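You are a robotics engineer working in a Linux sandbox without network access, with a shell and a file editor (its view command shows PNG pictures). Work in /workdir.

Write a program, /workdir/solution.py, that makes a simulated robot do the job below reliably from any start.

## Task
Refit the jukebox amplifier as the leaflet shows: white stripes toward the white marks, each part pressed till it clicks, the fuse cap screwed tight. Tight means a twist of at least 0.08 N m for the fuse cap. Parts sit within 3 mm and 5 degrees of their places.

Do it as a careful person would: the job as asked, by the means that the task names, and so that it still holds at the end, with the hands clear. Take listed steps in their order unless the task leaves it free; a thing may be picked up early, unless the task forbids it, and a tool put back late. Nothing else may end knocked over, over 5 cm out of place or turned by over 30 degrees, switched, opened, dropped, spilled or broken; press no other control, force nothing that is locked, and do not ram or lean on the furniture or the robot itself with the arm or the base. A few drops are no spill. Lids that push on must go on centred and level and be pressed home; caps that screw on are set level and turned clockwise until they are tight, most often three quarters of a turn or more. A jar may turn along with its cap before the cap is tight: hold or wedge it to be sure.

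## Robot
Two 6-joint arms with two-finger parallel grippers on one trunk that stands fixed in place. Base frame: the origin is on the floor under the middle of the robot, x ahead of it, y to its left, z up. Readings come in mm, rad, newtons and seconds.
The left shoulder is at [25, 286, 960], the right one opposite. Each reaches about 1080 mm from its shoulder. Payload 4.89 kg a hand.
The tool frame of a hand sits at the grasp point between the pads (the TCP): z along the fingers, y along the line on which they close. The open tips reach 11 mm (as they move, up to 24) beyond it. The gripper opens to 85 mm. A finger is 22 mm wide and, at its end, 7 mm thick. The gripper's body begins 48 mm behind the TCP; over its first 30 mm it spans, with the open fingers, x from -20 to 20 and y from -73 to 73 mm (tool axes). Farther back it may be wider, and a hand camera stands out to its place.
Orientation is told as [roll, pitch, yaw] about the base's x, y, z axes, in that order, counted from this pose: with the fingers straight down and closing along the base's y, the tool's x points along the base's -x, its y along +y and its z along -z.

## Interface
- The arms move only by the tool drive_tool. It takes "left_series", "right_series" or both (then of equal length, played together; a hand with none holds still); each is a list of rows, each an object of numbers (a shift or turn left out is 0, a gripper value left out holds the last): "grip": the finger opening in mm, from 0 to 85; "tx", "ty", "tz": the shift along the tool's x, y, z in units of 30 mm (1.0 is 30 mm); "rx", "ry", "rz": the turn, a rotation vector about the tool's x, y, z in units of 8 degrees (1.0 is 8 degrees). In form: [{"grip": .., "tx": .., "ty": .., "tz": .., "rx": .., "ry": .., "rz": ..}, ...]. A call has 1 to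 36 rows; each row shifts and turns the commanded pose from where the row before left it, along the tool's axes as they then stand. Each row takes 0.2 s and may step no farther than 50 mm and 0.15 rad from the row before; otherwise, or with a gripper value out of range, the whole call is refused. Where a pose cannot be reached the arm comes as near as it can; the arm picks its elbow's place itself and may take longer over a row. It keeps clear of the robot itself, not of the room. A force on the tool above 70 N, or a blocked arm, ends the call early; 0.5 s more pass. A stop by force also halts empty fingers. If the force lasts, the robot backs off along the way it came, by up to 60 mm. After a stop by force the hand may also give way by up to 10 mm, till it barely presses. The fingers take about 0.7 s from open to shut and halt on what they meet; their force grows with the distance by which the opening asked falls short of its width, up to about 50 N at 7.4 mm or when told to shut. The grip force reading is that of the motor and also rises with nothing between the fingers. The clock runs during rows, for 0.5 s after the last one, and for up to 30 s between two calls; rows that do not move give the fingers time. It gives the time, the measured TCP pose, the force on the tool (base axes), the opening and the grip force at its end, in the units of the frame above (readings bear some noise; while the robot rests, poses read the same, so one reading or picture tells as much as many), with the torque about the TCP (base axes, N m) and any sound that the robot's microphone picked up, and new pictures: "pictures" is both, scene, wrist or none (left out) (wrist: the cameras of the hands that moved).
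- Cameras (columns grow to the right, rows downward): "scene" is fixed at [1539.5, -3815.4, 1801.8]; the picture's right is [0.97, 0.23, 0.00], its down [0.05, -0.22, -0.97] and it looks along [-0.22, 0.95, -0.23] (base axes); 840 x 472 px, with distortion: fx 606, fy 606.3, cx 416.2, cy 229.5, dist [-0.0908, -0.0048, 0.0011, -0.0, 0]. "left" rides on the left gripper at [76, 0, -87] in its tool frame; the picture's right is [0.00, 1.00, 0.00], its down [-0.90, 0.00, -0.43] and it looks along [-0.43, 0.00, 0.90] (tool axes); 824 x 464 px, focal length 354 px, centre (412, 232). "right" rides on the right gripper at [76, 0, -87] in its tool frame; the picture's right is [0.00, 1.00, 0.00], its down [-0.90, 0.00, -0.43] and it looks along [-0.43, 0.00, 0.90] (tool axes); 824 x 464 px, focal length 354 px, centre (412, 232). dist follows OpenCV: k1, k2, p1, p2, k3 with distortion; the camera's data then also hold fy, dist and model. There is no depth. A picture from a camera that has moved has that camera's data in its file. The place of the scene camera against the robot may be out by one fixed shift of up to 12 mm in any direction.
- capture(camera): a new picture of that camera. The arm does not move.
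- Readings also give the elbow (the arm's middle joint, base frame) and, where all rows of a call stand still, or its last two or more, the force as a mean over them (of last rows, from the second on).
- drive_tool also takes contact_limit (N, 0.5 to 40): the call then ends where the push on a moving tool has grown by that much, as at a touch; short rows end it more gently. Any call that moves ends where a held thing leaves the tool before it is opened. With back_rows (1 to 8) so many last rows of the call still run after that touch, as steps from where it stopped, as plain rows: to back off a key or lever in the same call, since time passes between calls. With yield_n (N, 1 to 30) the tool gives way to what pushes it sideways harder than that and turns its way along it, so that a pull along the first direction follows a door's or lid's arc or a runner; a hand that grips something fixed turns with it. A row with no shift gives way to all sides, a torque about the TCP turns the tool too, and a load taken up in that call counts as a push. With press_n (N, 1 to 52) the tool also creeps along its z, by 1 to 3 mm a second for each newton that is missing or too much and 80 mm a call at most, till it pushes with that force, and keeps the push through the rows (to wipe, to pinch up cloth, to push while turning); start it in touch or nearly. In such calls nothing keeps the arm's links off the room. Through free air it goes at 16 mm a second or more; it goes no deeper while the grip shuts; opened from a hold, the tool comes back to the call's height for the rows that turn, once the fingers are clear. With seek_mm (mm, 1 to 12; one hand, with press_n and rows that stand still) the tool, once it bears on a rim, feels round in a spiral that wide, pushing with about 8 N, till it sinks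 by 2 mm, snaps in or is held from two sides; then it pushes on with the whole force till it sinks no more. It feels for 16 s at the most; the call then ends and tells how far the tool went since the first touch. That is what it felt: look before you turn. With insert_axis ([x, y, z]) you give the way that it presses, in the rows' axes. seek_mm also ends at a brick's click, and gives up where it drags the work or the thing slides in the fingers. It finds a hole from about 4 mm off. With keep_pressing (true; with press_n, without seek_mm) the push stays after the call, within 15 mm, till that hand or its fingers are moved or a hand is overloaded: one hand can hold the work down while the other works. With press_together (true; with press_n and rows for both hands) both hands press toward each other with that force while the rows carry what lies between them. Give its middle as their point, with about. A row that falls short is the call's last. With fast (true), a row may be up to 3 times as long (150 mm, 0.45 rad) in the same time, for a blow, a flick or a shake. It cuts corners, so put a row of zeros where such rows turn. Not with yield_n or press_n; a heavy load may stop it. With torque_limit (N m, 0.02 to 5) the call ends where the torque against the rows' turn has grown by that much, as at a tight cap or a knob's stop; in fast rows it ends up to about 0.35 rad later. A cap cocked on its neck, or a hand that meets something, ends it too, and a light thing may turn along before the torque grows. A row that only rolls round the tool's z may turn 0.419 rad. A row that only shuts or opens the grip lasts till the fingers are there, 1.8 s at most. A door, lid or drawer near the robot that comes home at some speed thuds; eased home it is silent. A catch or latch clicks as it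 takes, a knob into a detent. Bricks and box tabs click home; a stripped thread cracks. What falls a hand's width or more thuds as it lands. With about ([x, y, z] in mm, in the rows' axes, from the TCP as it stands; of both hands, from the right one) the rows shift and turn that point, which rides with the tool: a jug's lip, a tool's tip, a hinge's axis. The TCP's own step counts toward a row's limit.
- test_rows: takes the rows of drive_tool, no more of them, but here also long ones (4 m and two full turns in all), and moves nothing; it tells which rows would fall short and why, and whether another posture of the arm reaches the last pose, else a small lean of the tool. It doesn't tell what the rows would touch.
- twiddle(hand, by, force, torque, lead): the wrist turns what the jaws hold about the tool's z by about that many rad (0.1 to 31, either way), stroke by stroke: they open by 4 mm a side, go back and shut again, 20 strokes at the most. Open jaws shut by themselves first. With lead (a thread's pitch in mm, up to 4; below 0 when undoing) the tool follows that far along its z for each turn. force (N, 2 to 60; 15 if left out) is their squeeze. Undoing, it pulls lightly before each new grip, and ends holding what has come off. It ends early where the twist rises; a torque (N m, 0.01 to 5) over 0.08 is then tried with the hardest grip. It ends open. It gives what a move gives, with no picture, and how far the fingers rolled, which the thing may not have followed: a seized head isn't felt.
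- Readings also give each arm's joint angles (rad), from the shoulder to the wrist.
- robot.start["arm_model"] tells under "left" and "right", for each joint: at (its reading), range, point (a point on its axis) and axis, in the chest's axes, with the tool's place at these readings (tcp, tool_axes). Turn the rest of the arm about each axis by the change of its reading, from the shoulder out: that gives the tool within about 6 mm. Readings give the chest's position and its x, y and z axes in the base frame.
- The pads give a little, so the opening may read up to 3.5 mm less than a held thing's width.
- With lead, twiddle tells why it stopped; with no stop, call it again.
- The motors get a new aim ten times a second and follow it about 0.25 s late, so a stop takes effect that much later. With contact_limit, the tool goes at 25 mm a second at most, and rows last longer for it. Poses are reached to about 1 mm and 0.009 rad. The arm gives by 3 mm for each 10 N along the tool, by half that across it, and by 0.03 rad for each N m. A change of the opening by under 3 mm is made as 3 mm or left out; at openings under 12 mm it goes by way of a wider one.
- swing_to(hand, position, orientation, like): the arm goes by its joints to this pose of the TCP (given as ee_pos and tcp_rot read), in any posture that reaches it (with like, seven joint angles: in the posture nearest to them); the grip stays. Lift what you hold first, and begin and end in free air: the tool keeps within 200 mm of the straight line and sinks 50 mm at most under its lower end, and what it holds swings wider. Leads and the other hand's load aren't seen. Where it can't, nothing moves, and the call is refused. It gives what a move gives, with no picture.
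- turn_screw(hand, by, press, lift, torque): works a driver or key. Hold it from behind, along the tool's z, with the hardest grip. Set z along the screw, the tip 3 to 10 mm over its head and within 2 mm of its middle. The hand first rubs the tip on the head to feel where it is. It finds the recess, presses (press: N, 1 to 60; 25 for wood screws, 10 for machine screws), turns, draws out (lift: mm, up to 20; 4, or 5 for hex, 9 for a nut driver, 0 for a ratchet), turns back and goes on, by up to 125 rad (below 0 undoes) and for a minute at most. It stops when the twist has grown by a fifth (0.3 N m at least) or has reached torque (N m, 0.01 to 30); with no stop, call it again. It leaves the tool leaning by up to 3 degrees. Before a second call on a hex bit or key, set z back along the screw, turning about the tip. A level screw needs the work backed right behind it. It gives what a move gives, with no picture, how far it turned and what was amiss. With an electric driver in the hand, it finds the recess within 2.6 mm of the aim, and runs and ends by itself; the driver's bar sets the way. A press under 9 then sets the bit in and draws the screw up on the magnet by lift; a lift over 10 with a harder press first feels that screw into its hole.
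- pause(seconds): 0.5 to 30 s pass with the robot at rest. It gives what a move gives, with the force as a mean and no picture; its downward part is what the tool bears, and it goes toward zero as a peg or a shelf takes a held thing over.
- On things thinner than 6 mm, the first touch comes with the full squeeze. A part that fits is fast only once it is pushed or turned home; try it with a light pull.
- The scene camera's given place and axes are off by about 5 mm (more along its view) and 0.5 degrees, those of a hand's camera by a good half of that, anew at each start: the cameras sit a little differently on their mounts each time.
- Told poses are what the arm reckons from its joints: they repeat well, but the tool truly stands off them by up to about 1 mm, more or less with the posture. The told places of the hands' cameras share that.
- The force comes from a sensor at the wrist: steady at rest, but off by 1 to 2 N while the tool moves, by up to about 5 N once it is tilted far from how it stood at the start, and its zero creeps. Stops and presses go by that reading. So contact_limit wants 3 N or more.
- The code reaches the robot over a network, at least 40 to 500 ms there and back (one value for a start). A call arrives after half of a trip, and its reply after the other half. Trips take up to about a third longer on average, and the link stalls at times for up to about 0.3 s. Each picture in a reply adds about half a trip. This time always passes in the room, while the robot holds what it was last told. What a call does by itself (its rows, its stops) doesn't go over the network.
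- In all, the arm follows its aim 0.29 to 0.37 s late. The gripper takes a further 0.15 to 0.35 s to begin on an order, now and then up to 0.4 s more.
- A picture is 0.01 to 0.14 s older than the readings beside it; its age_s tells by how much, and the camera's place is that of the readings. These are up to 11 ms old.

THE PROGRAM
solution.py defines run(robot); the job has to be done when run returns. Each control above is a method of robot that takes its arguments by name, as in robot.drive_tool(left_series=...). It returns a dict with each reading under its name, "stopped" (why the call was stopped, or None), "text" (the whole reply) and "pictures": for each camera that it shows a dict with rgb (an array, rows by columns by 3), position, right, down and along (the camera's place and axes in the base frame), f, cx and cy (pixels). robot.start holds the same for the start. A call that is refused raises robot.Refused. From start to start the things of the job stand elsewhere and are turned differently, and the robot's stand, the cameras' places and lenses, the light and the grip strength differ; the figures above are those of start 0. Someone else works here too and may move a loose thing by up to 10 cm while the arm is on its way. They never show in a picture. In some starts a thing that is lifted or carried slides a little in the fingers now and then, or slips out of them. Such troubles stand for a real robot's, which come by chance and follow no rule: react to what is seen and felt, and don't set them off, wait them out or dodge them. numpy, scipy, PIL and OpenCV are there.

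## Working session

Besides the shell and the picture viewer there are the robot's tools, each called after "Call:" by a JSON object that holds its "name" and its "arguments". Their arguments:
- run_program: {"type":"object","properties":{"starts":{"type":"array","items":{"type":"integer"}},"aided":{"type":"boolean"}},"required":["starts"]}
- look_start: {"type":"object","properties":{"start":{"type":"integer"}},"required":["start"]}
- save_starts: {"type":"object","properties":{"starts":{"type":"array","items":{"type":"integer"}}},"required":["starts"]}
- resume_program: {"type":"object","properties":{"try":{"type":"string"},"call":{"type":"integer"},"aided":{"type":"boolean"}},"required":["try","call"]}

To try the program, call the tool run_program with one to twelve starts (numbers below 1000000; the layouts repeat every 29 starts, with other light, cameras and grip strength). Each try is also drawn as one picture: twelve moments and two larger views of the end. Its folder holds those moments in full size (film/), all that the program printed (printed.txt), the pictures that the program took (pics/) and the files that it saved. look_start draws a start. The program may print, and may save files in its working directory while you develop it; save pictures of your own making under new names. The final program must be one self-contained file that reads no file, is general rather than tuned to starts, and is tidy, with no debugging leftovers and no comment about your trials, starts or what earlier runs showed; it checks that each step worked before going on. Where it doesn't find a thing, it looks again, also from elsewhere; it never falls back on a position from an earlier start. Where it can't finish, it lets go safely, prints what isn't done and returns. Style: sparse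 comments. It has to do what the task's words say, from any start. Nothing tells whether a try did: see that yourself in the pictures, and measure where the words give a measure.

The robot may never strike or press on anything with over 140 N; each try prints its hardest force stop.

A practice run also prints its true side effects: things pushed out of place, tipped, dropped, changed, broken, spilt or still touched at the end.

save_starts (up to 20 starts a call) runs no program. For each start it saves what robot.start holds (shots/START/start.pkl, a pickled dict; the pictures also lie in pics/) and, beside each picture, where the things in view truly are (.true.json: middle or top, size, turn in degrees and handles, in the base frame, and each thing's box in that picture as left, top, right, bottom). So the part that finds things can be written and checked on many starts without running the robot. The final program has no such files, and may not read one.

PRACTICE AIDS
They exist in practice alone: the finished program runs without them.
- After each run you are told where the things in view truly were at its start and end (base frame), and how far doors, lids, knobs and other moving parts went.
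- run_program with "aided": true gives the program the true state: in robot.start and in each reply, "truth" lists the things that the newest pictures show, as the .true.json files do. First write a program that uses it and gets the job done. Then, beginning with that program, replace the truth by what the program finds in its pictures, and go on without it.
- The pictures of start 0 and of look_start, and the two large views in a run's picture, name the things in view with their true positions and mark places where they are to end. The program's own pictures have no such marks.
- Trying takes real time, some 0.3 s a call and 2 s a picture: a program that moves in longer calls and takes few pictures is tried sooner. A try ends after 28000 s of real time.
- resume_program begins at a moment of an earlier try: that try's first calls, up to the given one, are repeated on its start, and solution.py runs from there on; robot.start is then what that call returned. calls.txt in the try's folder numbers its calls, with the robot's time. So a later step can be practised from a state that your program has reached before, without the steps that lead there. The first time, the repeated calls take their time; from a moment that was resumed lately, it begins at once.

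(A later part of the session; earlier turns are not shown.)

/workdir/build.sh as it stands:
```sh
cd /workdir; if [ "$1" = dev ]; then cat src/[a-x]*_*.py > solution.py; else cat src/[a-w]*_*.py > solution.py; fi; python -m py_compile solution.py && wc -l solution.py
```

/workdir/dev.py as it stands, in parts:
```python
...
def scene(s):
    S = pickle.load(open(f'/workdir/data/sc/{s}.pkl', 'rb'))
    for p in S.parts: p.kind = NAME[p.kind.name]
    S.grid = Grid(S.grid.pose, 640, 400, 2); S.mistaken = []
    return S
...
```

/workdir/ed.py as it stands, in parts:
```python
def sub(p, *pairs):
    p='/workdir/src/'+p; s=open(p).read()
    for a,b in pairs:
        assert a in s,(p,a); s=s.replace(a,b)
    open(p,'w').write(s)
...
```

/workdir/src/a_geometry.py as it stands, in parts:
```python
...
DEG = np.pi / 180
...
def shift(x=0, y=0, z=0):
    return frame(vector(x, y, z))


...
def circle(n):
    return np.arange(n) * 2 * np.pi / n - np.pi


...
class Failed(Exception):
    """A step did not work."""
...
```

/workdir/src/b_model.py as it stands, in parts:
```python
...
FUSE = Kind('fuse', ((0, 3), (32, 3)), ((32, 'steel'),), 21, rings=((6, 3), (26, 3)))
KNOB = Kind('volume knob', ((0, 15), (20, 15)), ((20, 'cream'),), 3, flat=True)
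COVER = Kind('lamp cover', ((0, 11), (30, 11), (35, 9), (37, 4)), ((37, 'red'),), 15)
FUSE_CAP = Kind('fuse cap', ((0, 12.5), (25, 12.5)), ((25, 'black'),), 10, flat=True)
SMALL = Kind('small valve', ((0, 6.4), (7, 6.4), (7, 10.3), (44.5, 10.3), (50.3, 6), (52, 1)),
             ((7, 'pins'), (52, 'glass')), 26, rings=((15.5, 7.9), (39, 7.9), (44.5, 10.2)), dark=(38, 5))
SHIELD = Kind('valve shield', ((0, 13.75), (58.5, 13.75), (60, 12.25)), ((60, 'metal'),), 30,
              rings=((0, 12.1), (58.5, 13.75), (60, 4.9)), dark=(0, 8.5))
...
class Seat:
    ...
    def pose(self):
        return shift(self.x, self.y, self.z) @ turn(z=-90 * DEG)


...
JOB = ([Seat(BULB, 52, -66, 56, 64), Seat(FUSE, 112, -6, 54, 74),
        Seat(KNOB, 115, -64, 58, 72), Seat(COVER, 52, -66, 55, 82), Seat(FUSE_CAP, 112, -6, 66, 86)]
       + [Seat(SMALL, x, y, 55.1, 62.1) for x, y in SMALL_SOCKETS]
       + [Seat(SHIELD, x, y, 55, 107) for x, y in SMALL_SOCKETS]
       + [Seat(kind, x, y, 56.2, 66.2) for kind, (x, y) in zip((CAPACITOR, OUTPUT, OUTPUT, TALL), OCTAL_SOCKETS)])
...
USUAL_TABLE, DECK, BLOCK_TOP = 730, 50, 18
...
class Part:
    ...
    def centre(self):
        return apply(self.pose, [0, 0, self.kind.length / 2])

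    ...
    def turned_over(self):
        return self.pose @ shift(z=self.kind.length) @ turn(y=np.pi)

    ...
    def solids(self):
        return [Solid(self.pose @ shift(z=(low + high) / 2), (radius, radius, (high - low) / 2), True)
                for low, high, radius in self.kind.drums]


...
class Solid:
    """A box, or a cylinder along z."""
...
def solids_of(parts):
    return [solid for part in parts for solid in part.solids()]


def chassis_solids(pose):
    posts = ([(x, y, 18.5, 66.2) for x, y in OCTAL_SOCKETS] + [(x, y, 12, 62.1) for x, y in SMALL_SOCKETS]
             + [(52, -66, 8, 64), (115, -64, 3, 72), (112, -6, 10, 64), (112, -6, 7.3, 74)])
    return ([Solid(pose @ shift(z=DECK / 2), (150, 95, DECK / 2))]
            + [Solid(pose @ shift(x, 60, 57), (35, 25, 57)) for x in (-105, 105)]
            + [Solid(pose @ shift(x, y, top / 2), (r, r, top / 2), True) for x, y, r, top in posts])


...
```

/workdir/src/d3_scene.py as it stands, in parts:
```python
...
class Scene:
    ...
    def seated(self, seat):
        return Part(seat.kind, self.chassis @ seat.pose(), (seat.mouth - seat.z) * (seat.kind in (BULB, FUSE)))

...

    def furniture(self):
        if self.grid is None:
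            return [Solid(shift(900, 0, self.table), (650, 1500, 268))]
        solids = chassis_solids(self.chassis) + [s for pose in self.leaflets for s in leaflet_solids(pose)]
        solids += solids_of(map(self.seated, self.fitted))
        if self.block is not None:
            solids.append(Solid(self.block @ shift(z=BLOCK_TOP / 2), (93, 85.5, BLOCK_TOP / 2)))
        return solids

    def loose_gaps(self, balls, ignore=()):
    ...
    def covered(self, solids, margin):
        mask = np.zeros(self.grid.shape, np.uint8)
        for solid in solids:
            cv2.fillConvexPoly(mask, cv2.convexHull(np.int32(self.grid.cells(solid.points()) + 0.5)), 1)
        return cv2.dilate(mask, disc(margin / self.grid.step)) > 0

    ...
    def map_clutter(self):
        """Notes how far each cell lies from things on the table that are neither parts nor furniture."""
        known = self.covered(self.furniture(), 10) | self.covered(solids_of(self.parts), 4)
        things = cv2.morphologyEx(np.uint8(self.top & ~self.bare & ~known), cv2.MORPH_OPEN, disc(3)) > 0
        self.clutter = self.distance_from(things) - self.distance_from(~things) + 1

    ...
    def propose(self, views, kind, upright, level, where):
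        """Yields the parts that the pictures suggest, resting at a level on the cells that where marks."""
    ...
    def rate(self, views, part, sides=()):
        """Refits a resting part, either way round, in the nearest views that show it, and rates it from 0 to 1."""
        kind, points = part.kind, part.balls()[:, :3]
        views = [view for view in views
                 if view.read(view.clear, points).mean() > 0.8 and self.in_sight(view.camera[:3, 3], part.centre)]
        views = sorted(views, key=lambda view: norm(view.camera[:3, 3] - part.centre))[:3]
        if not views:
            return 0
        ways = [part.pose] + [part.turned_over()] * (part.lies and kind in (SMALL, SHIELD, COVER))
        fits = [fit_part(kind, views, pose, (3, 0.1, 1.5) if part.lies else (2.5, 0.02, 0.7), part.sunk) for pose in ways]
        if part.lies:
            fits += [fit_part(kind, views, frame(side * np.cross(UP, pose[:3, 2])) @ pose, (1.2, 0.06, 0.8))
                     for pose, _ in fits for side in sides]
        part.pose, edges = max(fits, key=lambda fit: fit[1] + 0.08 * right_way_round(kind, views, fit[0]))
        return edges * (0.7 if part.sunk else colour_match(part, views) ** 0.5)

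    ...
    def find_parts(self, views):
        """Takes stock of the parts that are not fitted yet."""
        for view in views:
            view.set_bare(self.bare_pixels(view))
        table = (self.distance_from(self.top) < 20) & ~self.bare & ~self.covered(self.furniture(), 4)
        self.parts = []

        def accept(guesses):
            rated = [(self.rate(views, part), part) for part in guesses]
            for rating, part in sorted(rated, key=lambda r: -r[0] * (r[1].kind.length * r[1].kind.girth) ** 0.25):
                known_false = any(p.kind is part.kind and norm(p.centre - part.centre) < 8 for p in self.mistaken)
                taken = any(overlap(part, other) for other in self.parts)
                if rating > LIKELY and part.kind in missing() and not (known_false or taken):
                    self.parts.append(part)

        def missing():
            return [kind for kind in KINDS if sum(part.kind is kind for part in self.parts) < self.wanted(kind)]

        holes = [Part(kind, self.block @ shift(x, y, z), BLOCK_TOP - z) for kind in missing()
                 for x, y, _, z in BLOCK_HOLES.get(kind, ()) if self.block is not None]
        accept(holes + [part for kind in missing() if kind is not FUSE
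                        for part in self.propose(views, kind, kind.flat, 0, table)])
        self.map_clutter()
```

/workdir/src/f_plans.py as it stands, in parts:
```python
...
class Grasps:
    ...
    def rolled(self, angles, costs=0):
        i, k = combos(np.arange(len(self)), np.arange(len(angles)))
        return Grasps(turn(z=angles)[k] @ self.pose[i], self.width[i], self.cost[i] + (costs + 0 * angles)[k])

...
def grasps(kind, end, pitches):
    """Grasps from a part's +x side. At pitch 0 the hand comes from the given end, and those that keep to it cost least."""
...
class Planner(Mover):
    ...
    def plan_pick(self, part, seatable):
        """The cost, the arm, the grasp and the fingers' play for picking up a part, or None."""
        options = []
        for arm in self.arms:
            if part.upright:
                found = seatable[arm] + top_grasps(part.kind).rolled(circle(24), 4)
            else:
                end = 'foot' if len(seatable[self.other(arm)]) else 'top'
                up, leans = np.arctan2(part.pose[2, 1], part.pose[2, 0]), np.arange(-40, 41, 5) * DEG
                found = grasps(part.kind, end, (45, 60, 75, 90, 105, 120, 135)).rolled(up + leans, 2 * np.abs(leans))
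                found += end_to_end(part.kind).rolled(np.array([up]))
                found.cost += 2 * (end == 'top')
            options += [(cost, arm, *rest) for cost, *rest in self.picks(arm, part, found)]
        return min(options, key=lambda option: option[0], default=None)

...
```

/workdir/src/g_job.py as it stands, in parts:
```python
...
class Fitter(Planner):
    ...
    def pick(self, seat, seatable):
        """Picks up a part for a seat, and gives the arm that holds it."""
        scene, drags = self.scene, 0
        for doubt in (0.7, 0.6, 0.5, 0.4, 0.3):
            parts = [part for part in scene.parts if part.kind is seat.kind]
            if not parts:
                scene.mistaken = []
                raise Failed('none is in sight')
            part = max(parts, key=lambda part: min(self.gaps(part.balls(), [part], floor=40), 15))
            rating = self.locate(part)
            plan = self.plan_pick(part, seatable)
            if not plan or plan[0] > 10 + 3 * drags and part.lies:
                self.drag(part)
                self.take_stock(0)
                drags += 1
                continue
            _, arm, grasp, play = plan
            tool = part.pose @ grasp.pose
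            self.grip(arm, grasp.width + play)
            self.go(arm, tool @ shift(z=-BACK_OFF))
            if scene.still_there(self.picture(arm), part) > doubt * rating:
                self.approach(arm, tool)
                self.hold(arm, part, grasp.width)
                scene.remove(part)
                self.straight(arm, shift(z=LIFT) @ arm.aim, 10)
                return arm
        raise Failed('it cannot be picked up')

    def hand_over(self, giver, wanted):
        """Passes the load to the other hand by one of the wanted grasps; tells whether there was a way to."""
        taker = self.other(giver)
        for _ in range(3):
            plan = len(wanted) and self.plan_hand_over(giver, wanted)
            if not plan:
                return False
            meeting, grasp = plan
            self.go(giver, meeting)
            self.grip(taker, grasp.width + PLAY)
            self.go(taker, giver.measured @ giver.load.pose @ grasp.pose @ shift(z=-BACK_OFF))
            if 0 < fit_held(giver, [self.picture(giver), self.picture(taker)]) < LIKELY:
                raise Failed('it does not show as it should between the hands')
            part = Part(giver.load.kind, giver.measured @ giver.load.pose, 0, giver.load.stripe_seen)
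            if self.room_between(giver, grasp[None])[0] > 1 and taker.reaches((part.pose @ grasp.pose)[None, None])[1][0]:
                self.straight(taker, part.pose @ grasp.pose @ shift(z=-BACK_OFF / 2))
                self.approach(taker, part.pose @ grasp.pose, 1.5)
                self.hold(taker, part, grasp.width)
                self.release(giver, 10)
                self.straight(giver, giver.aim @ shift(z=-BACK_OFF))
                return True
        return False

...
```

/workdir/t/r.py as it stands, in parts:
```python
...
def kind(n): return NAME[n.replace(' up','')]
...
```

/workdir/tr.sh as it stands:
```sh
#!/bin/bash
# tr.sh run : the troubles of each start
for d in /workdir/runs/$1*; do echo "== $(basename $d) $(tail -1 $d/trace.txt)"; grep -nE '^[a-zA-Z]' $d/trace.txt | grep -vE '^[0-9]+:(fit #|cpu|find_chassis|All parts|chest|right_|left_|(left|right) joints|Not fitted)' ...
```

View /workdir/view/m.png

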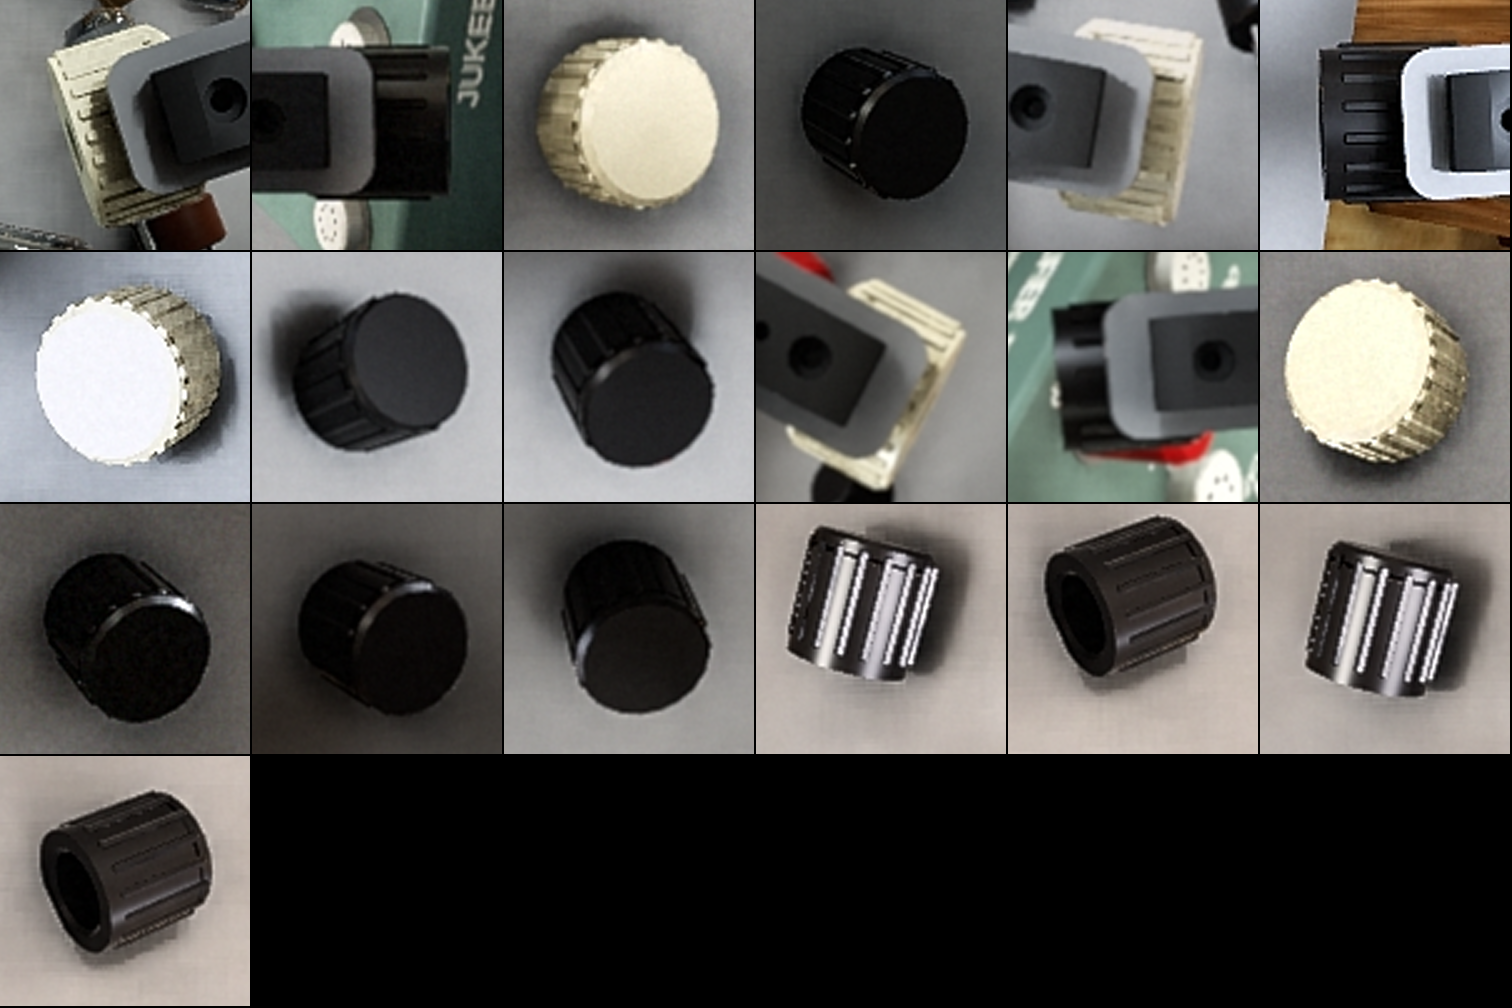

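```bash
cd /workdir && cat > /tmp/e2.py <<'EOF'
from ed import *
sub('b_model.py',
("((20, 'cream'),), 3, flat=True)", "((20, 'cream'),), 3, dark=(0, 2), flat=True)"),
("((25, 'black'),), 10, flat=True)", "((25, 'black'),), 10, rings=((0, 8),), dark=(0, 5), flat=True)"))
sub('d3_scene.py',
("""        ways = [part.pose] + [part.turned_over()] * (part.lies and kind in (SMALL, SHIELD, COVER))
""", """        two_way = kind is SHIELD or part.lies and kind in (SMALL, COVER, KNOB, FUSE_CAP)
        ways = [part.pose] + [part.turned_over()] * two_way
"""),
("""                        for part in self.propose(views, kind, kind.flat, 0, table)])
        self.map_clutter()
""", """                        for part in self.propose(views, kind, kind.flat, 0, table)])
        seat = JOB[len(self.fitted)]
        if all(part.kind is not seat.kind for part in self.parts):
            accept(self.strays(views, seat, table))
        self.map_clutter()

    def strays(self, views, seat, table):
        \"\"\"Yields guesses for a part that has been left in its seat, or has fallen.\"\"\"
        home = self.seated(seat)
        for height in (0, 3, 6):
            yield Part(seat.kind, shift(z=height) @ home.pose, max(home.sunk - height, 0))
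        tops = [(2 * solid.half[2], self.covered([solid], 0)) for solid in self.platforms()]
        for level, where in [(0, table)] + tops:
            for upright in (False, True) if seat.kind in (KNOB, FUSE_CAP, COVER, SHIELD) else (False,):
                yield from self.propose(views, seat.kind, upright, level, where)
"""),
("""        solids += solids_of(map(self.seated, self.fitted))
        if self.block is not None:
            solids.append(Solid(self.block @ shift(z=BLOCK_TOP / 2), (93, 85.5, BLOCK_TOP / 2)))
        return solids
""", """        return self.platforms() + solids + solids_of(map(self.seated, self.fitted))
"""),
("""    def furniture(self):""", """    def platforms(self):
        \"\"\"The chassis box and the valve block.\"\"\"
        boxes = ((self.chassis, (150, 95, DECK / 2)), (self.block, (93, 85.5, BLOCK_TOP / 2)))
        return [Solid(pose @ shift(z=half[2]), half) for pose, half in boxes if pose is not None]

    def furniture(self):"""),
("solids = chassis_solids(self.chassis) +", "solids = deck_solids(self.chassis) +"))
sub('b_model.py', ("def chassis_solids(", "def deck_solids("),
("""    return ([Solid(pose @ shift(z=DECK / 2), (150, 95, DECK / 2))]
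            + [Solid(pose @ shift(x, 60, 57)""", """    return ([Solid(pose @ shift(x, 60, 57)"""))
sub('f_plans.py',
("""                up, leans = np.arctan2(part.pose[2, 1], part.pose[2, 0]), np.arange(-40, 41, 5) * DEG
                found = grasps(part.kind, end, (45, 60, 75, 90, 105, 120, 135)).rolled(up + leans, 2 * np.abs(leans))
""", """                up = np.arctan2(part.pose[2, 1], part.pose[2, 0])
                leans = np.arange(-40, 41, 5) * DEG if part.lies else circle(18)
                found = grasps(part.kind, end, (45, 60, 75, 90, 105, 120, 135))
                found = found.rolled(up + leans, 2 * np.abs(leans) * part.lies)
"""))
sub('g_job.py',
("""            if not plan or plan[0] > 10 + 3 * drags and part.lies:
""", """            on_table = part.centre[2] < scene.table + part.kind.girth + 8
            if part.lies and on_table and (not plan or plan[0] > 10 + 3 * drags):
"""),
("""            _, arm, grasp, play = plan
""", """            if not plan:
                raise Failed('it cannot be reached')
            _, arm, grasp, play = plan
"""))
EOF
./py /tmp/e2.py; grep -n chassis_solids -r src t dev.py; cat t/a.py; timeout 500 ./py t/a.py 8 15 25 0
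```

```text
from dev import *
import resource
GT=pickle.load(open('data/gt.pkl','rb')); os.makedirs('data/sc',exist_ok=True)
for s in map(int,sys.argv[1:]):
    V,T,C=data(s,True); V=[v for t,v in V if t!='calib']; t0=time.time()
    S=Scene(); S.lay_out(V,C); t1=time.time(); found=set(); S.find_parts(V); bad=[]; e=0
    for p in S.parts:
        g=[i for i,g in enumerate(GT[s]) if NAME[g[0]] is p.kind and norm(np.array(g[4]['centre'])-p.centre)<8]; found|=set(g)
        if not g: bad.append((p.kind.name,p.centre.round()))
        else: e=max(e,norm(np.array(GT[s][g[0]][4]['centre'])-p.centre))
    print(s,'%.0f+%.0f s, %d MB, err %.1f'%(t1-t0,time.time()-t1,resource.getrusage(0).ru_maxrss/1000,e),[(g[0],g[4]['tilt']) for i,g in enumerate(GT[s]) if i not in found],bad)
    pickle.dump(S,open(f'data/sc/{s}.pkl','wb'))
8 2+21 s, 243 MB, err 4.2 [('small valve', 90)] []
15 2+19 s, 243 MB, err 4.3 [('valve shield', 90)] [('valve shield', array([1209., -253.,  744.]))]
25 2+20 s, 243 MB, err 5.8 [('small valve', 90)] [('small valve', array([ 736., -460.,  741.]))]
0 2+17 s, 243 MB, err 4.2 [] []
```

```bash
cd /workdir && bash build.sh dev
```

```text
2108 solution.py
```

Call:
{"name": "run_program", "arguments": {"starts": [1,6,11,19,5,8,15,25], "aided": true}}

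```text
start 1: the program ran to its end; ended at 2026 s after 822 calls; force stops 0; side effects: none; picture: runs/033_start1/film.png
truly, at the start (base frame, mm): amplifier chassis middle [748.0, -22.0, 787.0], turned -42.0 degrees; cartridge fuse middle [807.0, -304.0, 750.0], turned -45.0 degrees; small valve middle [1004.0, -224.0, 740.0], turned -31.0 degrees; valve shield middle [553.0, 197.0, 744.0], turned 94.0 degrees; small valve middle [957.0, -196.0, 740.0], turned -42.0 degrees; valve shield middle [546.0, -199.0, 744.0], turned 36.0 degrees; small valve middle [712.0, -237.0, 740.0], turned -10.0 degrees; valve shield middle [545.0, -67.0, 744.0], turned 26.0 degrees; capacitor middle [844.0, -442.0, 747.0], turned 23.0 degrees; tall valve middle [674.0, -183.0, 750.0], turned -143.0 degrees; output valve middle [688.0, -360.0, 746.0], turned -141.0 degrees; output valve middle [707.0, -306.0, 746.0], turned -122.0 degrees; fuse cap middle [487.0, 60.0, 742.0], turned -64.0 degrees; pilot bulb middle [933.0, -449.0, 735.0], turned -30.0 degrees; lamp cover middle [361.0, -54.0, 741.0], turned 55.0 degrees; volume knob middle [603.0, -120.0, 740.0], turned -84.0 degrees
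truly, at the end (base frame, mm): amplifier chassis middle [748.0, -22.0, 787.0], turned -42.0 degrees; valve shield middle [698.0, -63.0, 815.0], turned -102.0 degrees; small valve middle [616.0, 10.0, 811.0], turned 9.0 degrees; valve shield middle [657.0, -26.0, 815.0], turned 64.0 degrees; valve shield middle [616.0, 10.0, 815.0], turned 65.0 degrees; capacitor middle [794.0, 29.0, 825.0], turned -42.0 degrees; tall valve middle [670.0, 48.0, 839.0], turned -42.0 degrees; output valve middle [722.0, 2.0, 830.0], turned -41.0 degrees; output valve middle [774.0, -45.0, 830.0], turned -41.0 degrees; fuse cap middle [828.0, -100.0, 809.0], turned 41.0 degrees; lamp cover middle [743.0, -106.0, 804.0], turned -67.0 degrees; volume knob middle [792.0, -146.0, 798.0], turned 17.0 degrees
fitted 15

start 6: the program ran to its end; ended at 2189 s after 963 calls; force stops 0; side effects: none; picture: runs/033_start6/film.png
truly, at the start (base frame, mm): amplifier chassis middle [794.0, 131.0, 787.0], turned -46.0 degrees; cartridge fuse middle [828.0, -159.0, 750.0], turned -45.0 degrees; small valve middle [754.0, -40.0, 740.0], turned 110.0 degrees; valve shield middle [632.0, -10.0, 744.0], turned 173.0 degrees; small valve middle [1010.0, -65.0, 740.0], turned 125.0 degrees; valve shield middle [605.0, 325.0, 744.0], turned -84.0 degrees; small valve middle [800.0, -249.0, 740.0], turned -112.0 degrees; valve shield middle [539.0, 150.0, 744.0], turned -63.0 degrees; capacitor middle [1002.0, -161.0, 777.0], turned -25.0 degrees; tall valve middle [758.0, -186.0, 750.0], turned 74.0 degrees; output valve middle [939.0, -36.0, 746.0], turned 48.0 degrees; output valve middle [987.0, 31.0, 746.0], turned 65.0 degrees; fuse cap middle [685.0, -76.0, 742.0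], turned 36.0 degrees; pilot bulb middle [661.0, -117.0, 735.0], turned 145.0 degrees; lamp cover middle [525.0, 52.0, 741.0], turned 167.0 degrees; volume knob middle [573.0, 259.0, 740.0], turned 179.0 degrees
truly, at the end (base frame, mm): amplifier chassis middle [794.0, 131.0, 787.0], turned -46.0 degrees; valve shield middle [665.0, 174.0, 815.0], turned 62.0 degrees; small valve middle [741.0, 94.0, 811.0], turned 152.0 degrees; valve shield middle [741.0, 94.0, 815.0], turned 74.0 degrees; valve shield middle [703.0, 134.0, 815.0], turned 114.0 degrees; capacitor middle [843.0, 178.0, 825.0], turned -46.0 degrees; tall valve middle [722.0, 207.0, 839.0], turned -46.0 degrees; output valve middle [818.0, 106.0, 830.0], turned -47.0 degrees; output valve middle [770.0, 157.0, 830.0], turned -46.0 degrees; fuse cap middle [867.0, 46.0, 809.0], turned -174.0 degrees; lamp cover middle [782.0, 48.0, 804.0], turned 45.0 degrees; volume knob middle [827.0, 4.0, 798.0], turned -88.0 degrees
fitted 15

start 11: the program ran to its end; ended at 1601 s after 604 calls; force stops 0; side effects: none; picture: runs/033_start11/film.png
truly, at the start (base frame, mm): amplifier chassis middle [647.0, -441.0, 787.0], turned -92.0 degrees; cartridge fuse middle [473.0, -648.0, 750.0], turned -90.0 degrees; small valve middle [422.0, -630.0, 740.0], turned 90.0 degrees; valve shield middle [407.0, -210.0, 744.0], turned 27.0 degrees; small valve middle [507.0, -427.0, 740.0], turned -45.0 degrees; valve shield middle [583.0, -163.0, 744.0], turned -59.0 degrees; small valve middle [408.0, -707.0, 740.0], turned -142.0 degrees; valve shield middle [492.0, -305.0, 744.0], turned 126.0 degrees; capacitor middle [446.0, -861.0, 749.0], turned -126.0 degrees; tall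 valve middle [761.0, -779.0, 750.0], turned 129.0 degrees; output valve middle [465.0, -510.0, 746.0], turned 67.0 degrees; output valve middle [714.0, -664.0, 746.0], turned 173.0 degrees; fuse cap middle [412.0, -329.0, 742.0], turned 88.0 degrees; pilot bulb middle [468.0, -573.0, 735.0], turned -67.0 degrees; lamp cover middle [493.0, -229.0, 741.0], turned -22.0 degrees; volume knob middle [484.0, -134.0, 740.0], turned 171.0 degrees
truly, at the end (base frame, mm): amplifier chassis middle [647.0, -441.0, 787.0], turned -92.0 degrees; small valve middle [605.0, -390.0, 794.0], turned -35.0 degrees; valve shield middle [407.0, -210.0, 744.0], turned 27.0 degrees; small valve middle [585.0, -374.0, 811.0], turned 29.0 degrees; valve shield middle [583.0, -163.0, 744.0], turned -59.0 degrees; small valve middle [586.0, -319.0, 811.0], turned 25.0 degrees; valve shield middle [492.0, -305.0, 744.0], turned 126.0 degrees; capacitor middle [446.0, -861.0, 749.0], turned -126.0 degrees; tall valve middle [761.0, -779.0, 750.0], turned 129.0 degrees; output valve middle [465.0, -510.0, 746.0], turned 67.0 degrees; output valve middle [714.0, -664.0, 746.0], turned 173.0 degrees; fuse cap middle [638.0, -553.0, 809.0], turned -64.0 degrees; lamp cover middle [580.0, -491.0, 804.0], turned -60.0 degrees; volume knob middle [580.0, -554.0, 798.0], turned -34.0 degrees; valve block middle [535.0, -703.0, 739.0], turned -90.0 degrees
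fitted 7

start 19: the program ran to its end; ended at 1895 s after 893 calls; force stops 0; side effects: none; picture: runs/033_start19/film.png
truly, at the start (base frame, mm): amplifier chassis middle [808.0, -23.0, 787.0], turned -48.0 degrees; cartridge fuse middle [828.0, -301.0, 750.0], turned -45.0 degrees; small valve middle [812.0, -336.0, 740.0], turned -146.0 degrees; valve shield middle [705.0, 170.0, 744.0], turned 14.0 degrees; small valve middle [705.0, -146.0, 740.0], turned -76.0 degrees; valve shield middle [564.0, -64.0, 744.0], turned 56.0 degrees; small valve middle [910.0, -465.0, 740.0], turned 116.0 degrees; valve shield middle [555.0, 26.0, 744.0], turned -129.0 degrees; capacitor middle [1045.0, -148.0, 747.0], turned 132.0 degrees; tall valve middle [1016.0, -200.0, 750.0], turned 80.0 degrees; output valve middle [737.0, -306.0, 746.0], turned 56.0 degrees; output valve middle [624.0, -221.0, 746.0], turned 80.0 degrees; fuse cap middle [656.0, -101.0, 742.0], turned 24.0 degrees; lamp cover middle [462.0, -52.0, 741.0], turned 128.0 degrees; volume knob middle [549.0, 129.0, 740.0], turned -98.0 degrees; valve block middle [911.0, -296.0, 739.0], turned -45.0 degrees
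truly, at the end (base frame, mm): amplifier chassis middle [808.0, -23.0, 787.0], turned -48.0 degrees; small valve middle [754.0, -59.0, 811.0], turned -26.0 degrees; valve shield middle [717.0, -18.0, 815.0], turned -75.0 degrees; small valve middle [680.0, 23.0, 812.0], turned 157.0 degrees; valve shield middle [754.0, -59.0, 815.0], turned -94.0 degrees; small valve middle [717.0, -18.0, 811.0], turned -143.0 degrees; valve shield middle [680.0, 23.0, 816.0], turned 167.0 degrees; capacitor middle [859.0, 22.0, 825.0], turned -48.0 degrees; tall valve middle [738.0, 55.0, 839.0], turned -48.0 degrees; output valve middle [831.0, -49.0, 830.0], turned -49.0 degrees; output valve middle [785.0, 3.0, 830.0], turned -48.0 degrees; fuse cap middle [878.0, -111.0, 809.0], turned -74.0 degrees; lamp cover middle [793.0, -106.0, 804.0], turned -131.0 degrees; volume knob middle [837.0, -152.0, 798.0], turned 57.0 degrees
fitted 15

start 5: the program ran to its end; ended at 1771 s after 776 calls; force stops 0; side effects: none; picture: runs/033_start5/film.png
truly, at the start (base frame, mm): amplifier chassis middle [789.0, 77.0, 787.0], turned 140.0 degrees; cartridge fuse middle [832.0, -226.0, 750.0], turned -42.0 degrees; small valve middle [781.0, -195.0, 740.0], turned 16.0 degrees; valve shield middle [653.0, -166.0, 744.0], turned 27.0 degrees; small valve middle [1085.0, -180.0, 740.0], turned 87.0 degrees; valve shield middle [519.0, 178.0, 744.0], turned -153.0 degrees; small valve middle [1049.0, -150.0, 740.0], turned -113.0 degrees; valve shield middle [401.0, 142.0, 744.0], turned -132.0 degrees; capacitor middle [974.0, -385.0, 747.0], turned -19.0 degrees; tall valve middle [828.0, -319.0, 750.0], turned 44.0 degrees; output valve middle [697.0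, -47.0, 746.0], turned -174.0 degrees; output valve middle [586.0, -112.0, 746.0], turned 105.0 degrees; fuse cap middle [583.0, 81.0, 742.0], turned 171.0 degrees; pilot bulb middle [524.0, 2.0, 735.0], turned -31.0 degrees; lamp cover middle [596.0, -13.0, 741.0], turned -64.0 degrees; volume knob middle [664.0, 289.0, 740.0], turned 91.0 degrees
truly, at the end (base frame, mm): amplifier chassis middle [789.0, 77.0, 787.0], turned 140.0 degrees; small valve middle [838.0, 120.0, 811.0], turned -135.0 degrees; valve shield middle [922.0, 49.0, 815.0], turned 135.0 degrees; small valve middle [880.0, 84.0, 811.0], turned -121.0 degrees; valve shield middle [838.0, 120.0, 815.0], turned 41.0 degrees; valve shield middle [880.0, 84.0, 815.0], turned 24.0 degrees; capacitor middle [745.0, 25.0, 825.0], turned 139.0 degrees; tall valve middle [869.0, 10.0, 839.0], turned 141.0 degrees; output valve middle [816.0, 55.0, 830.0], turned 140.0 degrees; output valve middle [762.0, 100.0, 830.0], turned 139.0 degrees; fuse cap middle [707.0, 154.0, 809.0], turned -79.0 degrees; lamp cover middle [792.0, 161.0, 804.0], turned 10.0 degrees; volume knob middle [742.0, 200.0, 798.0], turned 56.0 degrees
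fitted 15

start 8: the program ran to its end; ended at 1942 s after 835 calls; force stops 0; side effects: none; picture: runs/033_start8/film.png
truly, at the start (base frame, mm): amplifier chassis middle [717.0, 83.0, 787.0], turned -49.0 degrees; cartridge fuse middle [774.0, -232.0, 750.0], turned -45.0 degrees; small valve middle [805.0, -400.0, 740.0], turned -34.0 degrees; valve shield middle [459.0, 91.0, 744.0], turned 166.0 degrees; small valve middle [985.0, -200.0, 740.0], turned -76.0 degrees; valve shield middle [392.0, 9.0, 744.0], turned 75.0 degrees; small valve middle [691.0, -273.0, 740.0], turned -38.0 degrees; valve shield middle [453.0, 222.0, 744.0], turned -94.0 degrees; capacitor middle [773.0, -310.0, 747.0], turned -137.0 degrees; tall valve middle [940.0, -133.0, 750.0], turned 170.0 degrees; output valve middle [603.0, -130.0, 746.0], turned -77.0 degrees; output valve middle [571.0, -3.0, 746.0], turned -173.0 degrees; fuse cap middle [523.0, -89.0, 742.0], turned 165.0 degrees; pilot bulb middle [782.0, -114.0, 735.0], turned -54.0 degrees; lamp cover middle [348.0, 165.0, 741.0], turned 10.0 degrees; volume knob middle [711.0, -154.0, 740.0], turned -136.0 degrees
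truly, at the end (base frame, mm): amplifier chassis middle [717.0, 83.0, 787.0], turned -49.0 degrees; valve shield middle [662.0, 49.0, 815.0], turned 61.0 degrees; small valve middle [662.0, 49.0, 811.0], turned -42.0 degrees; valve shield middle [590.0, 132.0, 815.0], turned 115.0 degrees; valve shield middle [626.0, 90.0, 815.0], turned 89.0 degrees; capacitor middle [768.0, 127.0, 825.0], turned -49.0 degrees; tall valve middle [648.0, 162.0, 839.0], turned -49.0 degrees; output valve middle [740.0, 56.0, 830.0], turned -49.0 degrees; output valve middle [694.0, 109.0, 830.0], turned -49.0 degrees; fuse cap middle [785.0, -6.0, 809.0], turned -34.0 degrees; lamp cover middle [701.0, 0.0, 804.0], turned 32.0 degrees; volume knob middle [743.0, -46.0, 798.0], turned 173.0 degrees
fitted 15

start 15: the program ran to its end; ended at 799 s after 272 calls; force stops 0; side effects: none; picture: runs/033_start15/film.png
truly, at the start (base frame, mm): amplifier chassis middle [663.0, 137.0, 787.0], turned 133.0 degrees; cartridge fuse middle [806.0, -260.0, 750.0], turned -49.0 degrees; small valve middle [712.0, -150.0, 740.0], turned -105.0 degrees; valve shield middle [517.0, 47.0, 744.0], turned 137.0 degrees; small valve middle [943.0, -121.0, 740.0], turned -167.0 degrees; valve shield middle [429.0, 137.0, 744.0], turned -41.0 degrees; small valve middle [634.0, -132.0, 740.0], turned 172.0 degrees; valve shield middle [599.0, -52.0, 744.0], turned 42.0 degrees; capacitor middle [731.0, -333.0, 747.0], turned 87.0 degrees; tall valve middle [802.0, -374.0, 750.0], turned 19.0 degrees; output valve middle [769.0, -161.0, 746.0], turned 119.0 degrees; output valve middle [835.0, -429.0, 746.0], turned 170.0 degrees; fuse cap middle [689.0, -86.0,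 742.0], turned 124.0 degrees; pilot bulb middle [726.0, -273.0, 735.0], turned 38.0 degrees; volume knob middle [644.0, -233.0, 740.0], turned 61.0 degrees; round dog treat middle [909.0, -470.0, 736.0], turned -45.0 degrees
truly, at the end (base frame, mm): amplifier chassis middle [663.0, 137.0, 787.0], turned 133.0 degrees; small valve middle [712.0, -150.0, 740.0], turned -105.0 degrees; valve shield middle [517.0, 47.0, 744.0], turned 137.0 degrees; small valve middle [943.0, -121.0, 740.0], turned -167.0 degrees; valve shield middle [429.0, 137.0, 744.0], turned -41.0 degrees; small valve middle [634.0, -132.0, 740.0], turned 172.0 degrees; valve shield middle [599.0, -52.0, 744.0], turned 42.0 degrees; capacitor middle [731.0, -333.0, 747.0], turned 87.0 degrees; tall valve middle [802.0, -374.0, 750.0], turned 19.0 degrees; output valve middle [769.0, -161.0, 746.0], turned 119.0 degrees; output valve middle [835.0, -429.0, 746.0], turned 170.0 degrees; fuse cap middle [689.0, -86.0, 742.0], turned 124.0 degrees; pilot bulb middle [490.0, -73.0, 735.0], turned 84.0 degrees; volume knob middle [644.0, -233.0, 740.0], turned 61.0 degrees
fitted 0

start 25: the program ran to its end; ended at 1559 s after 712 calls; force stops 0; side effects: none; picture: runs/033_start25/film.png
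truly, at the start (base frame, mm): amplifier chassis middle [705.0, 27.0, 787.0], turned -43.0 degrees; cartridge fuse middle [722.0, -265.0, 750.0], turned -45.0 degrees; small valve middle [725.0, -458.0, 740.0], turned 176.0 degrees; valve shield middle [511.0, -1.0, 744.0], turned -145.0 degrees; small valve middle [629.0, -210.0, 740.0], turned -119.0 degrees; valve shield middle [452.0, 105.0, 744.0], turned -96.0 degrees; small valve middle [687.0, -296.0, 740.0], turned -178.0 degrees; valve shield middle [354.0, -33.0, 744.0], turned 25.0 degrees; capacitor middle [700.0, -201.0, 747.0], turned -43.0 degrees; tall valve middle [910.0, -133.0, 750.0], turned -44.0 degrees; output valve middle [467.0, -130.0, 746.0], turned -54.0 degrees; output valve middle [793.0, -455.0, 746.0], turned -47.0 degrees; pilot bulb middle [542.0, -182.0, 735.0], turned 158.0 degrees; lamp cover middle [413.0, -7.0, 741.0], turned 38.0 degrees; volume knob middle [652.0, -115.0, 740.0], turned 9.0 degrees; amplifier leaflet middle [855.0, 183.0, 863.0], turned -45.0 degrees
truly, at the end (base frame, mm): amplifier chassis middle [705.0, 27.0, 787.0], turned -43.0 degrees; small valve middle [614.0, 25.0, 811.0], turned 152.0 degrees; valve shield middle [574.0, 62.0, 815.0], turned -54.0 degrees; small valve middle [574.0, 62.0, 811.0], turned -173.0 degrees; valve shield middle [654.0, -13.0, 815.0], turned 147.0 degrees; valve shield middle [614.0, 25.0, 815.0], turned 97.0 degrees; capacitor middle [752.0, 77.0, 825.0], turned -43.0 degrees; tall valve middle [629.0, 99.0, 839.0], turned -43.0 degrees; output valve middle [680.0, 51.0, 830.0], turned -42.0 degrees; output valve middle [731.0, 3.0, 830.0], turned -43.0 degrees; fuse cap middle [783.0, -54.0, 809.0], turned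 -172.0 degrees; lamp cover middle [698.0, -57.0, 804.0], turned 6.0 degrees; volume knob middle [746.0, -98.0, 798.0], turned -142.0 degrees
fitted 15
```

```bash
cd /workdir && bash tr.sh 033 130
```

```text
== 033_start1 cpu 132 clock 2026.1
94:small valve: the left arm was held up
224:tall valve: it is not where it was seen
== 033_start11 cpu 286 clock 1601.3
111:small valve: it is not where it was seen
132:small valve: it does not stand in its place
134:small valve: none is in sight
149:Stopped: the small valve could not be fitted.
== 033_start15 cpu 228 clock 799.1
10:pilot bulb: no clear way for the right arm
13:pilot bulb: the right arm was held up
15:pilot bulb: no clear way for the right arm
18:pilot bulb: it is not where it was seen
20:pilot bulb: none is in sight
27:pilot bulb: no clear way for the left arm
35:pilot bulb: it does not show as it should between the hands
45:pilot bulb: the part slipped out
47:pilot bulb: none is in sight
61:pilot bulb: the fingers missed it
62:Stopped: the pilot bulb could not be fitted.
== 033_start19 cpu 137 clock 1894.7
== 033_start25 cpu 101 clock 1558.4
== 033_start5 cpu 113 clock 1770.7
== 033_start6 cpu 215 clock 2188.7
190:capacitor: no clear way for the right arm
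197:capacitor: it is not where it was seen
== 033_start8 cpu 155 clock 1942.4
7:pilot bulb: the fingers missed it
9:pilot bulb: it does not show as it should between the hands
11:pilot bulb: the fingers missed it
13:pilot bulb: it is not where it was seen
15:pilot bulb: none is in sight
```

```bash
cd /workdir && cut -c1-200 runs/033_start15/trace.txt | head -50; echo ......; grep -n "=====" runs/033_start11/trace.txt | tail -1; tail -n +$(grep -n "=====" runs/033_start11/trace.txt | tail -1 | cut -d: -f1) runs/033_start11/trace.txt | cut -c1-200 | head -60
```

```text
find_chassis #1-41 29s table 730.0, 15 parts [('valve shield', 6)]
 locate #42-45 0s 0.69 err [-0.1 -0.7 -0.2] tilt 89/90 yaw -145/38.0
 plan_pick #46-45 0s c 1.9 right p90 s2 w10 play 16
    still 0.60 err [-0.1 -0.7 -0.2] tilt 89/90 yaw -145/38.0
 hold #50-50 0s right w 10.4 foot [ 2.1  0.  20.3] axis [-57.3  -0.    0.1]
    fit_held 0.00 moved [0. 0. 0.] err [ 0.4  0.8 -0.4] tilt 50/51 yaw 83/-100.0
  hold #59-59 0s left w 10.4 foot [ 2.1 -0.  40.8] axis [  0.1   0.  -57.3]
 hand_over #52-61 0s 
   #66 GO FAILED right ['fit', 'fit', 'fetch', 'inspect'] ight arm
pilot bulb: no clear way for the right arm
   #72 ASTRAY right [-25.1 -51.4  -6.4] 0.218 q [0.85, 0.7, 1.71, 2.19, 2.67, -2.68] [0.63, 0.9, 0.95, 1.36, 2.08, -1.89]
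   #72 GO FAILED right ['fit', 'fit', 'fetch', 'inspect']  held up
pilot bulb: the right arm was held up
   #76 GO FAILED right ['fit', 'fit', 'fetch', 'inspect'] ight arm
pilot bulb: no clear way for the right arm
   #78 l {'contact_limit': 3} z 756.0 F [-0.5, -0.1, -0.2] w 10.4   stopped in row 9 (left hand): the force on the tool changed by as much as was asked; the commanded pose now lies on the row's line, 
 put_down #77-80 0s 
pilot bulb: it is not where it was seen
 take_stock #87-100 30s table 730.0, 14 parts []
pilot bulb: none is in sight
 take_stock #102-119 25s table 730.0, 15 parts [('capacitor', 5)]
 locate #120-123 0s 0.63 err [ 0.5 -0.4 -0.1] tilt 89/90 yaw -47/42.0
 plan_pick #124-123 0s c 1.9 right p90 s2 w10 play 16
    still 0.65 err [ 0.5 -0.4 -0.1] tilt 89/90 yaw -47/42.0
 hold #128-128 0s right w 10.4 foot [ 2.1 -0.  20.1] axis [-57.3   0.    0.1]
   #131 GO FAILED left ['fit', 'fit', 'fetch', 'hand_over'] left arm
pilot bulb: no clear way for the left arm
   #133 r {'contact_limit': 3} z 755.1 F [0.0, 0.1, 0.3] w 10.4    the force on the tool changed by as much as 
 put_down #132-135 0s 
 locate #136-141 0s 0.67 err [ 0.4 -0.1  0.1] tilt 91/90 yaw -180/108.0
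 plan_pick #142-141 0s c 1.9 left p90 s2 w10 play 16
    still 0.70 err [ 0.4 -0.1  0.1] tilt 91/90 yaw -180/108.0
 hold #149-149 0s left w 10.4 foot [ 1.5 -0.  20.4] axis [-57.3   0.    0.1]
    fit_held 0.24 moved [-3.8  0.   4.3] err [ 4.1 -3.6 -1.7] tilt 56/56 yaw -20/8.0
pilot bulb: it does not show as it should between the hands
    fit_held 0.00 moved [0. 0. 0.] err [-1.6 -5.1 -2.1] tilt 66/66 yaw -71/-49.0
  hold #164-164 0s right w 10.4 foot [ 0.2  0.  39.2] axis [  0.3  -0.  -57.3]
 hand_over #157-166 0s 
    fit_held 0.63 moved [-4.1  0.   3.3] err [-0.5 -0.4  0.7] tilt 48/47 yaw -45/-27.0
 inspect #167-180 1s right w 10.4 foot [-4.1 -0.  42.6] axis [  1.1   0.2 -57.3]
    sockets [ 0.2 -0.1] err [-0.7  0.2  1.1] tilt 0/1 yaw -13/14.0
   #185 r {'contact_limit': 3.5} z 838.2 F [0.2, 0.7, 0.3] w 9.7    the force on the tool changed by as much as 
  push #186-190 0s z -1.5 F [-1.2 -0.4  9. ]
   #191 r {'press_n': 10, 'seek_mm': 4} z 832.6 F [-0.4, 0.1, -0.5] w 0.0  [-3.2, 0.8, -5.5] stopped in row 5 (right hand): the held thing left the tool; the commanded pose is now the measured one
pilot bulb: the part slipped out
 take_stock #193-207 28s table 730.0, 13 parts [('capacitor', 8), ('valve shield', 640)]
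pilot bulb: none is in sight
 take_stock #209-226 24s table 730.0, 15 parts [('valve shield', 640), ('capacitor', 6)]
 locate #227-236 1s 0.75 err [ 0.6 -0.1 -0.4] tilt 90/90 yaw 178/147.0
 plan_pick #237-236 1s c 4.3 left p60 s3 w10 play 16
......
110:fit #308-353 4s ===== small valve
fit #308-353 4s ===== small valve
small valve: it is not where it was seen
 take_stock #360-374 18s table 728.2, 8 parts [('valve shield', 6), ('valve shield', 6)]
 locate #375-378 1s 0.38 err [-0.2 -2.2 -1.2] tilt 86/90 yaw -89/-178.0
 plan_pick #379-378 0s c 2.4 right p75 s38 w21 play 16
    still 0.45 err [-0.2 -2.2 -1.2] tilt 86/90 yaw -89/-178.0
 hold #383-383 0s right w 20.3 foot [-39.   -0.   26.6] axis [ 55.4   0.  -14.5]
 hand_over #385-384 0s 
    fit_held 0.42 moved [-1.5  0.  -0. ] err [ 1.8  2.6 -1. ] tilt 85/89 yaw 169/-1.0
  hold #392-392 0s left w 21.1 foot [-10.9   0.   12.5] axis [49.6 -0.  28.8]
 hand_over #385-394 1s 
    fit_held 0.43 moved [-4.6 -0.1  9.7] err [ 1.9  0.  -9.5] tilt 79/104 yaw 178/167.0
  hold #403-403 0s right w 21.1 foot [-1.1 -0.  53.6] axis [  0.    0.  -57.3]
 hand_over #395-405 1s 
    fit_held 0.46 moved [-1.6  0.   0.1] err [0.6 1.  0.6] tilt 88/93 yaw -6/-11.0
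 inspect #406-414 1s right w 20.7 foot [-2.   0.1 53.7] axis [ -1.5  -0.1 -57.3]
    sockets [-0.1 -0.5] err [ 0.   0.1 -0.6] tilt 0/178 yaw 69/7.0
   #419 r {'contact_limit': 3.5} z 841.3 F [1.0, -0.6, 1.3] w 20.3    the force on the tool changed by as much as 
  push #420-423 0s z -1.6 F [ 2.  -1.7  4. ]
   #424 r {'press_n': 10, 'seek_mm': 4} z 840.0 F [-4.7, -4.8, 9.1] w 20.3  [3.1, 4.6, -1.2] None
 lower #415-424 0s z 3.0 F [-4.7 -4.8  9.1]
 push #425-432 0s z -4.1 F [4.  0.2 8.3]
small valve: it does not stand in its place
 take_stock #444-461 28s table 728.2, 7 parts [('output valve', 7), ('valve shield', 5)]
small valve: none is in sight
 take_stock #463-476 25s table 728.2, 6 parts [('capacitor', 5), ('valve shield', 5)]
small valve: none is in sight
 take_stock #478-491 24s table 728.2, 7 parts [('valve shield', 7)]
small valve: none is in sight
 take_stock #493-509 25s table 728.2, 7 parts [('valve shield', 7), ('valve shield', 5)]
small valve: none is in sight
 take_stock #511-532 27s table 728.2, 6 parts [('capacitor', 6), ('valve shield', 5)]
small valve: none is in sight
 take_stock #534-554 26s table 728.2, 7 parts [('valve shield', 6)]
small valve: none is in sight
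 take_stock #559-579 25s table 728.2, 7 parts [('output valve', 7), ('valve shield', 7), ('valve shield', 5)]
small valve: none is in sight
 take_stock #581-603 25s table 728.2, 7 parts [('capacitor', 6), ('valve shield', 7), ('valve shield', 6)]
small valve: none is in sight
Stopped: the small valve could not be fitted.
Not fitted: small valve, valve shield, valve shield, valve shield, capacitor, output valve, output valve, tall valve
cpu 286 clock 1601.3
```

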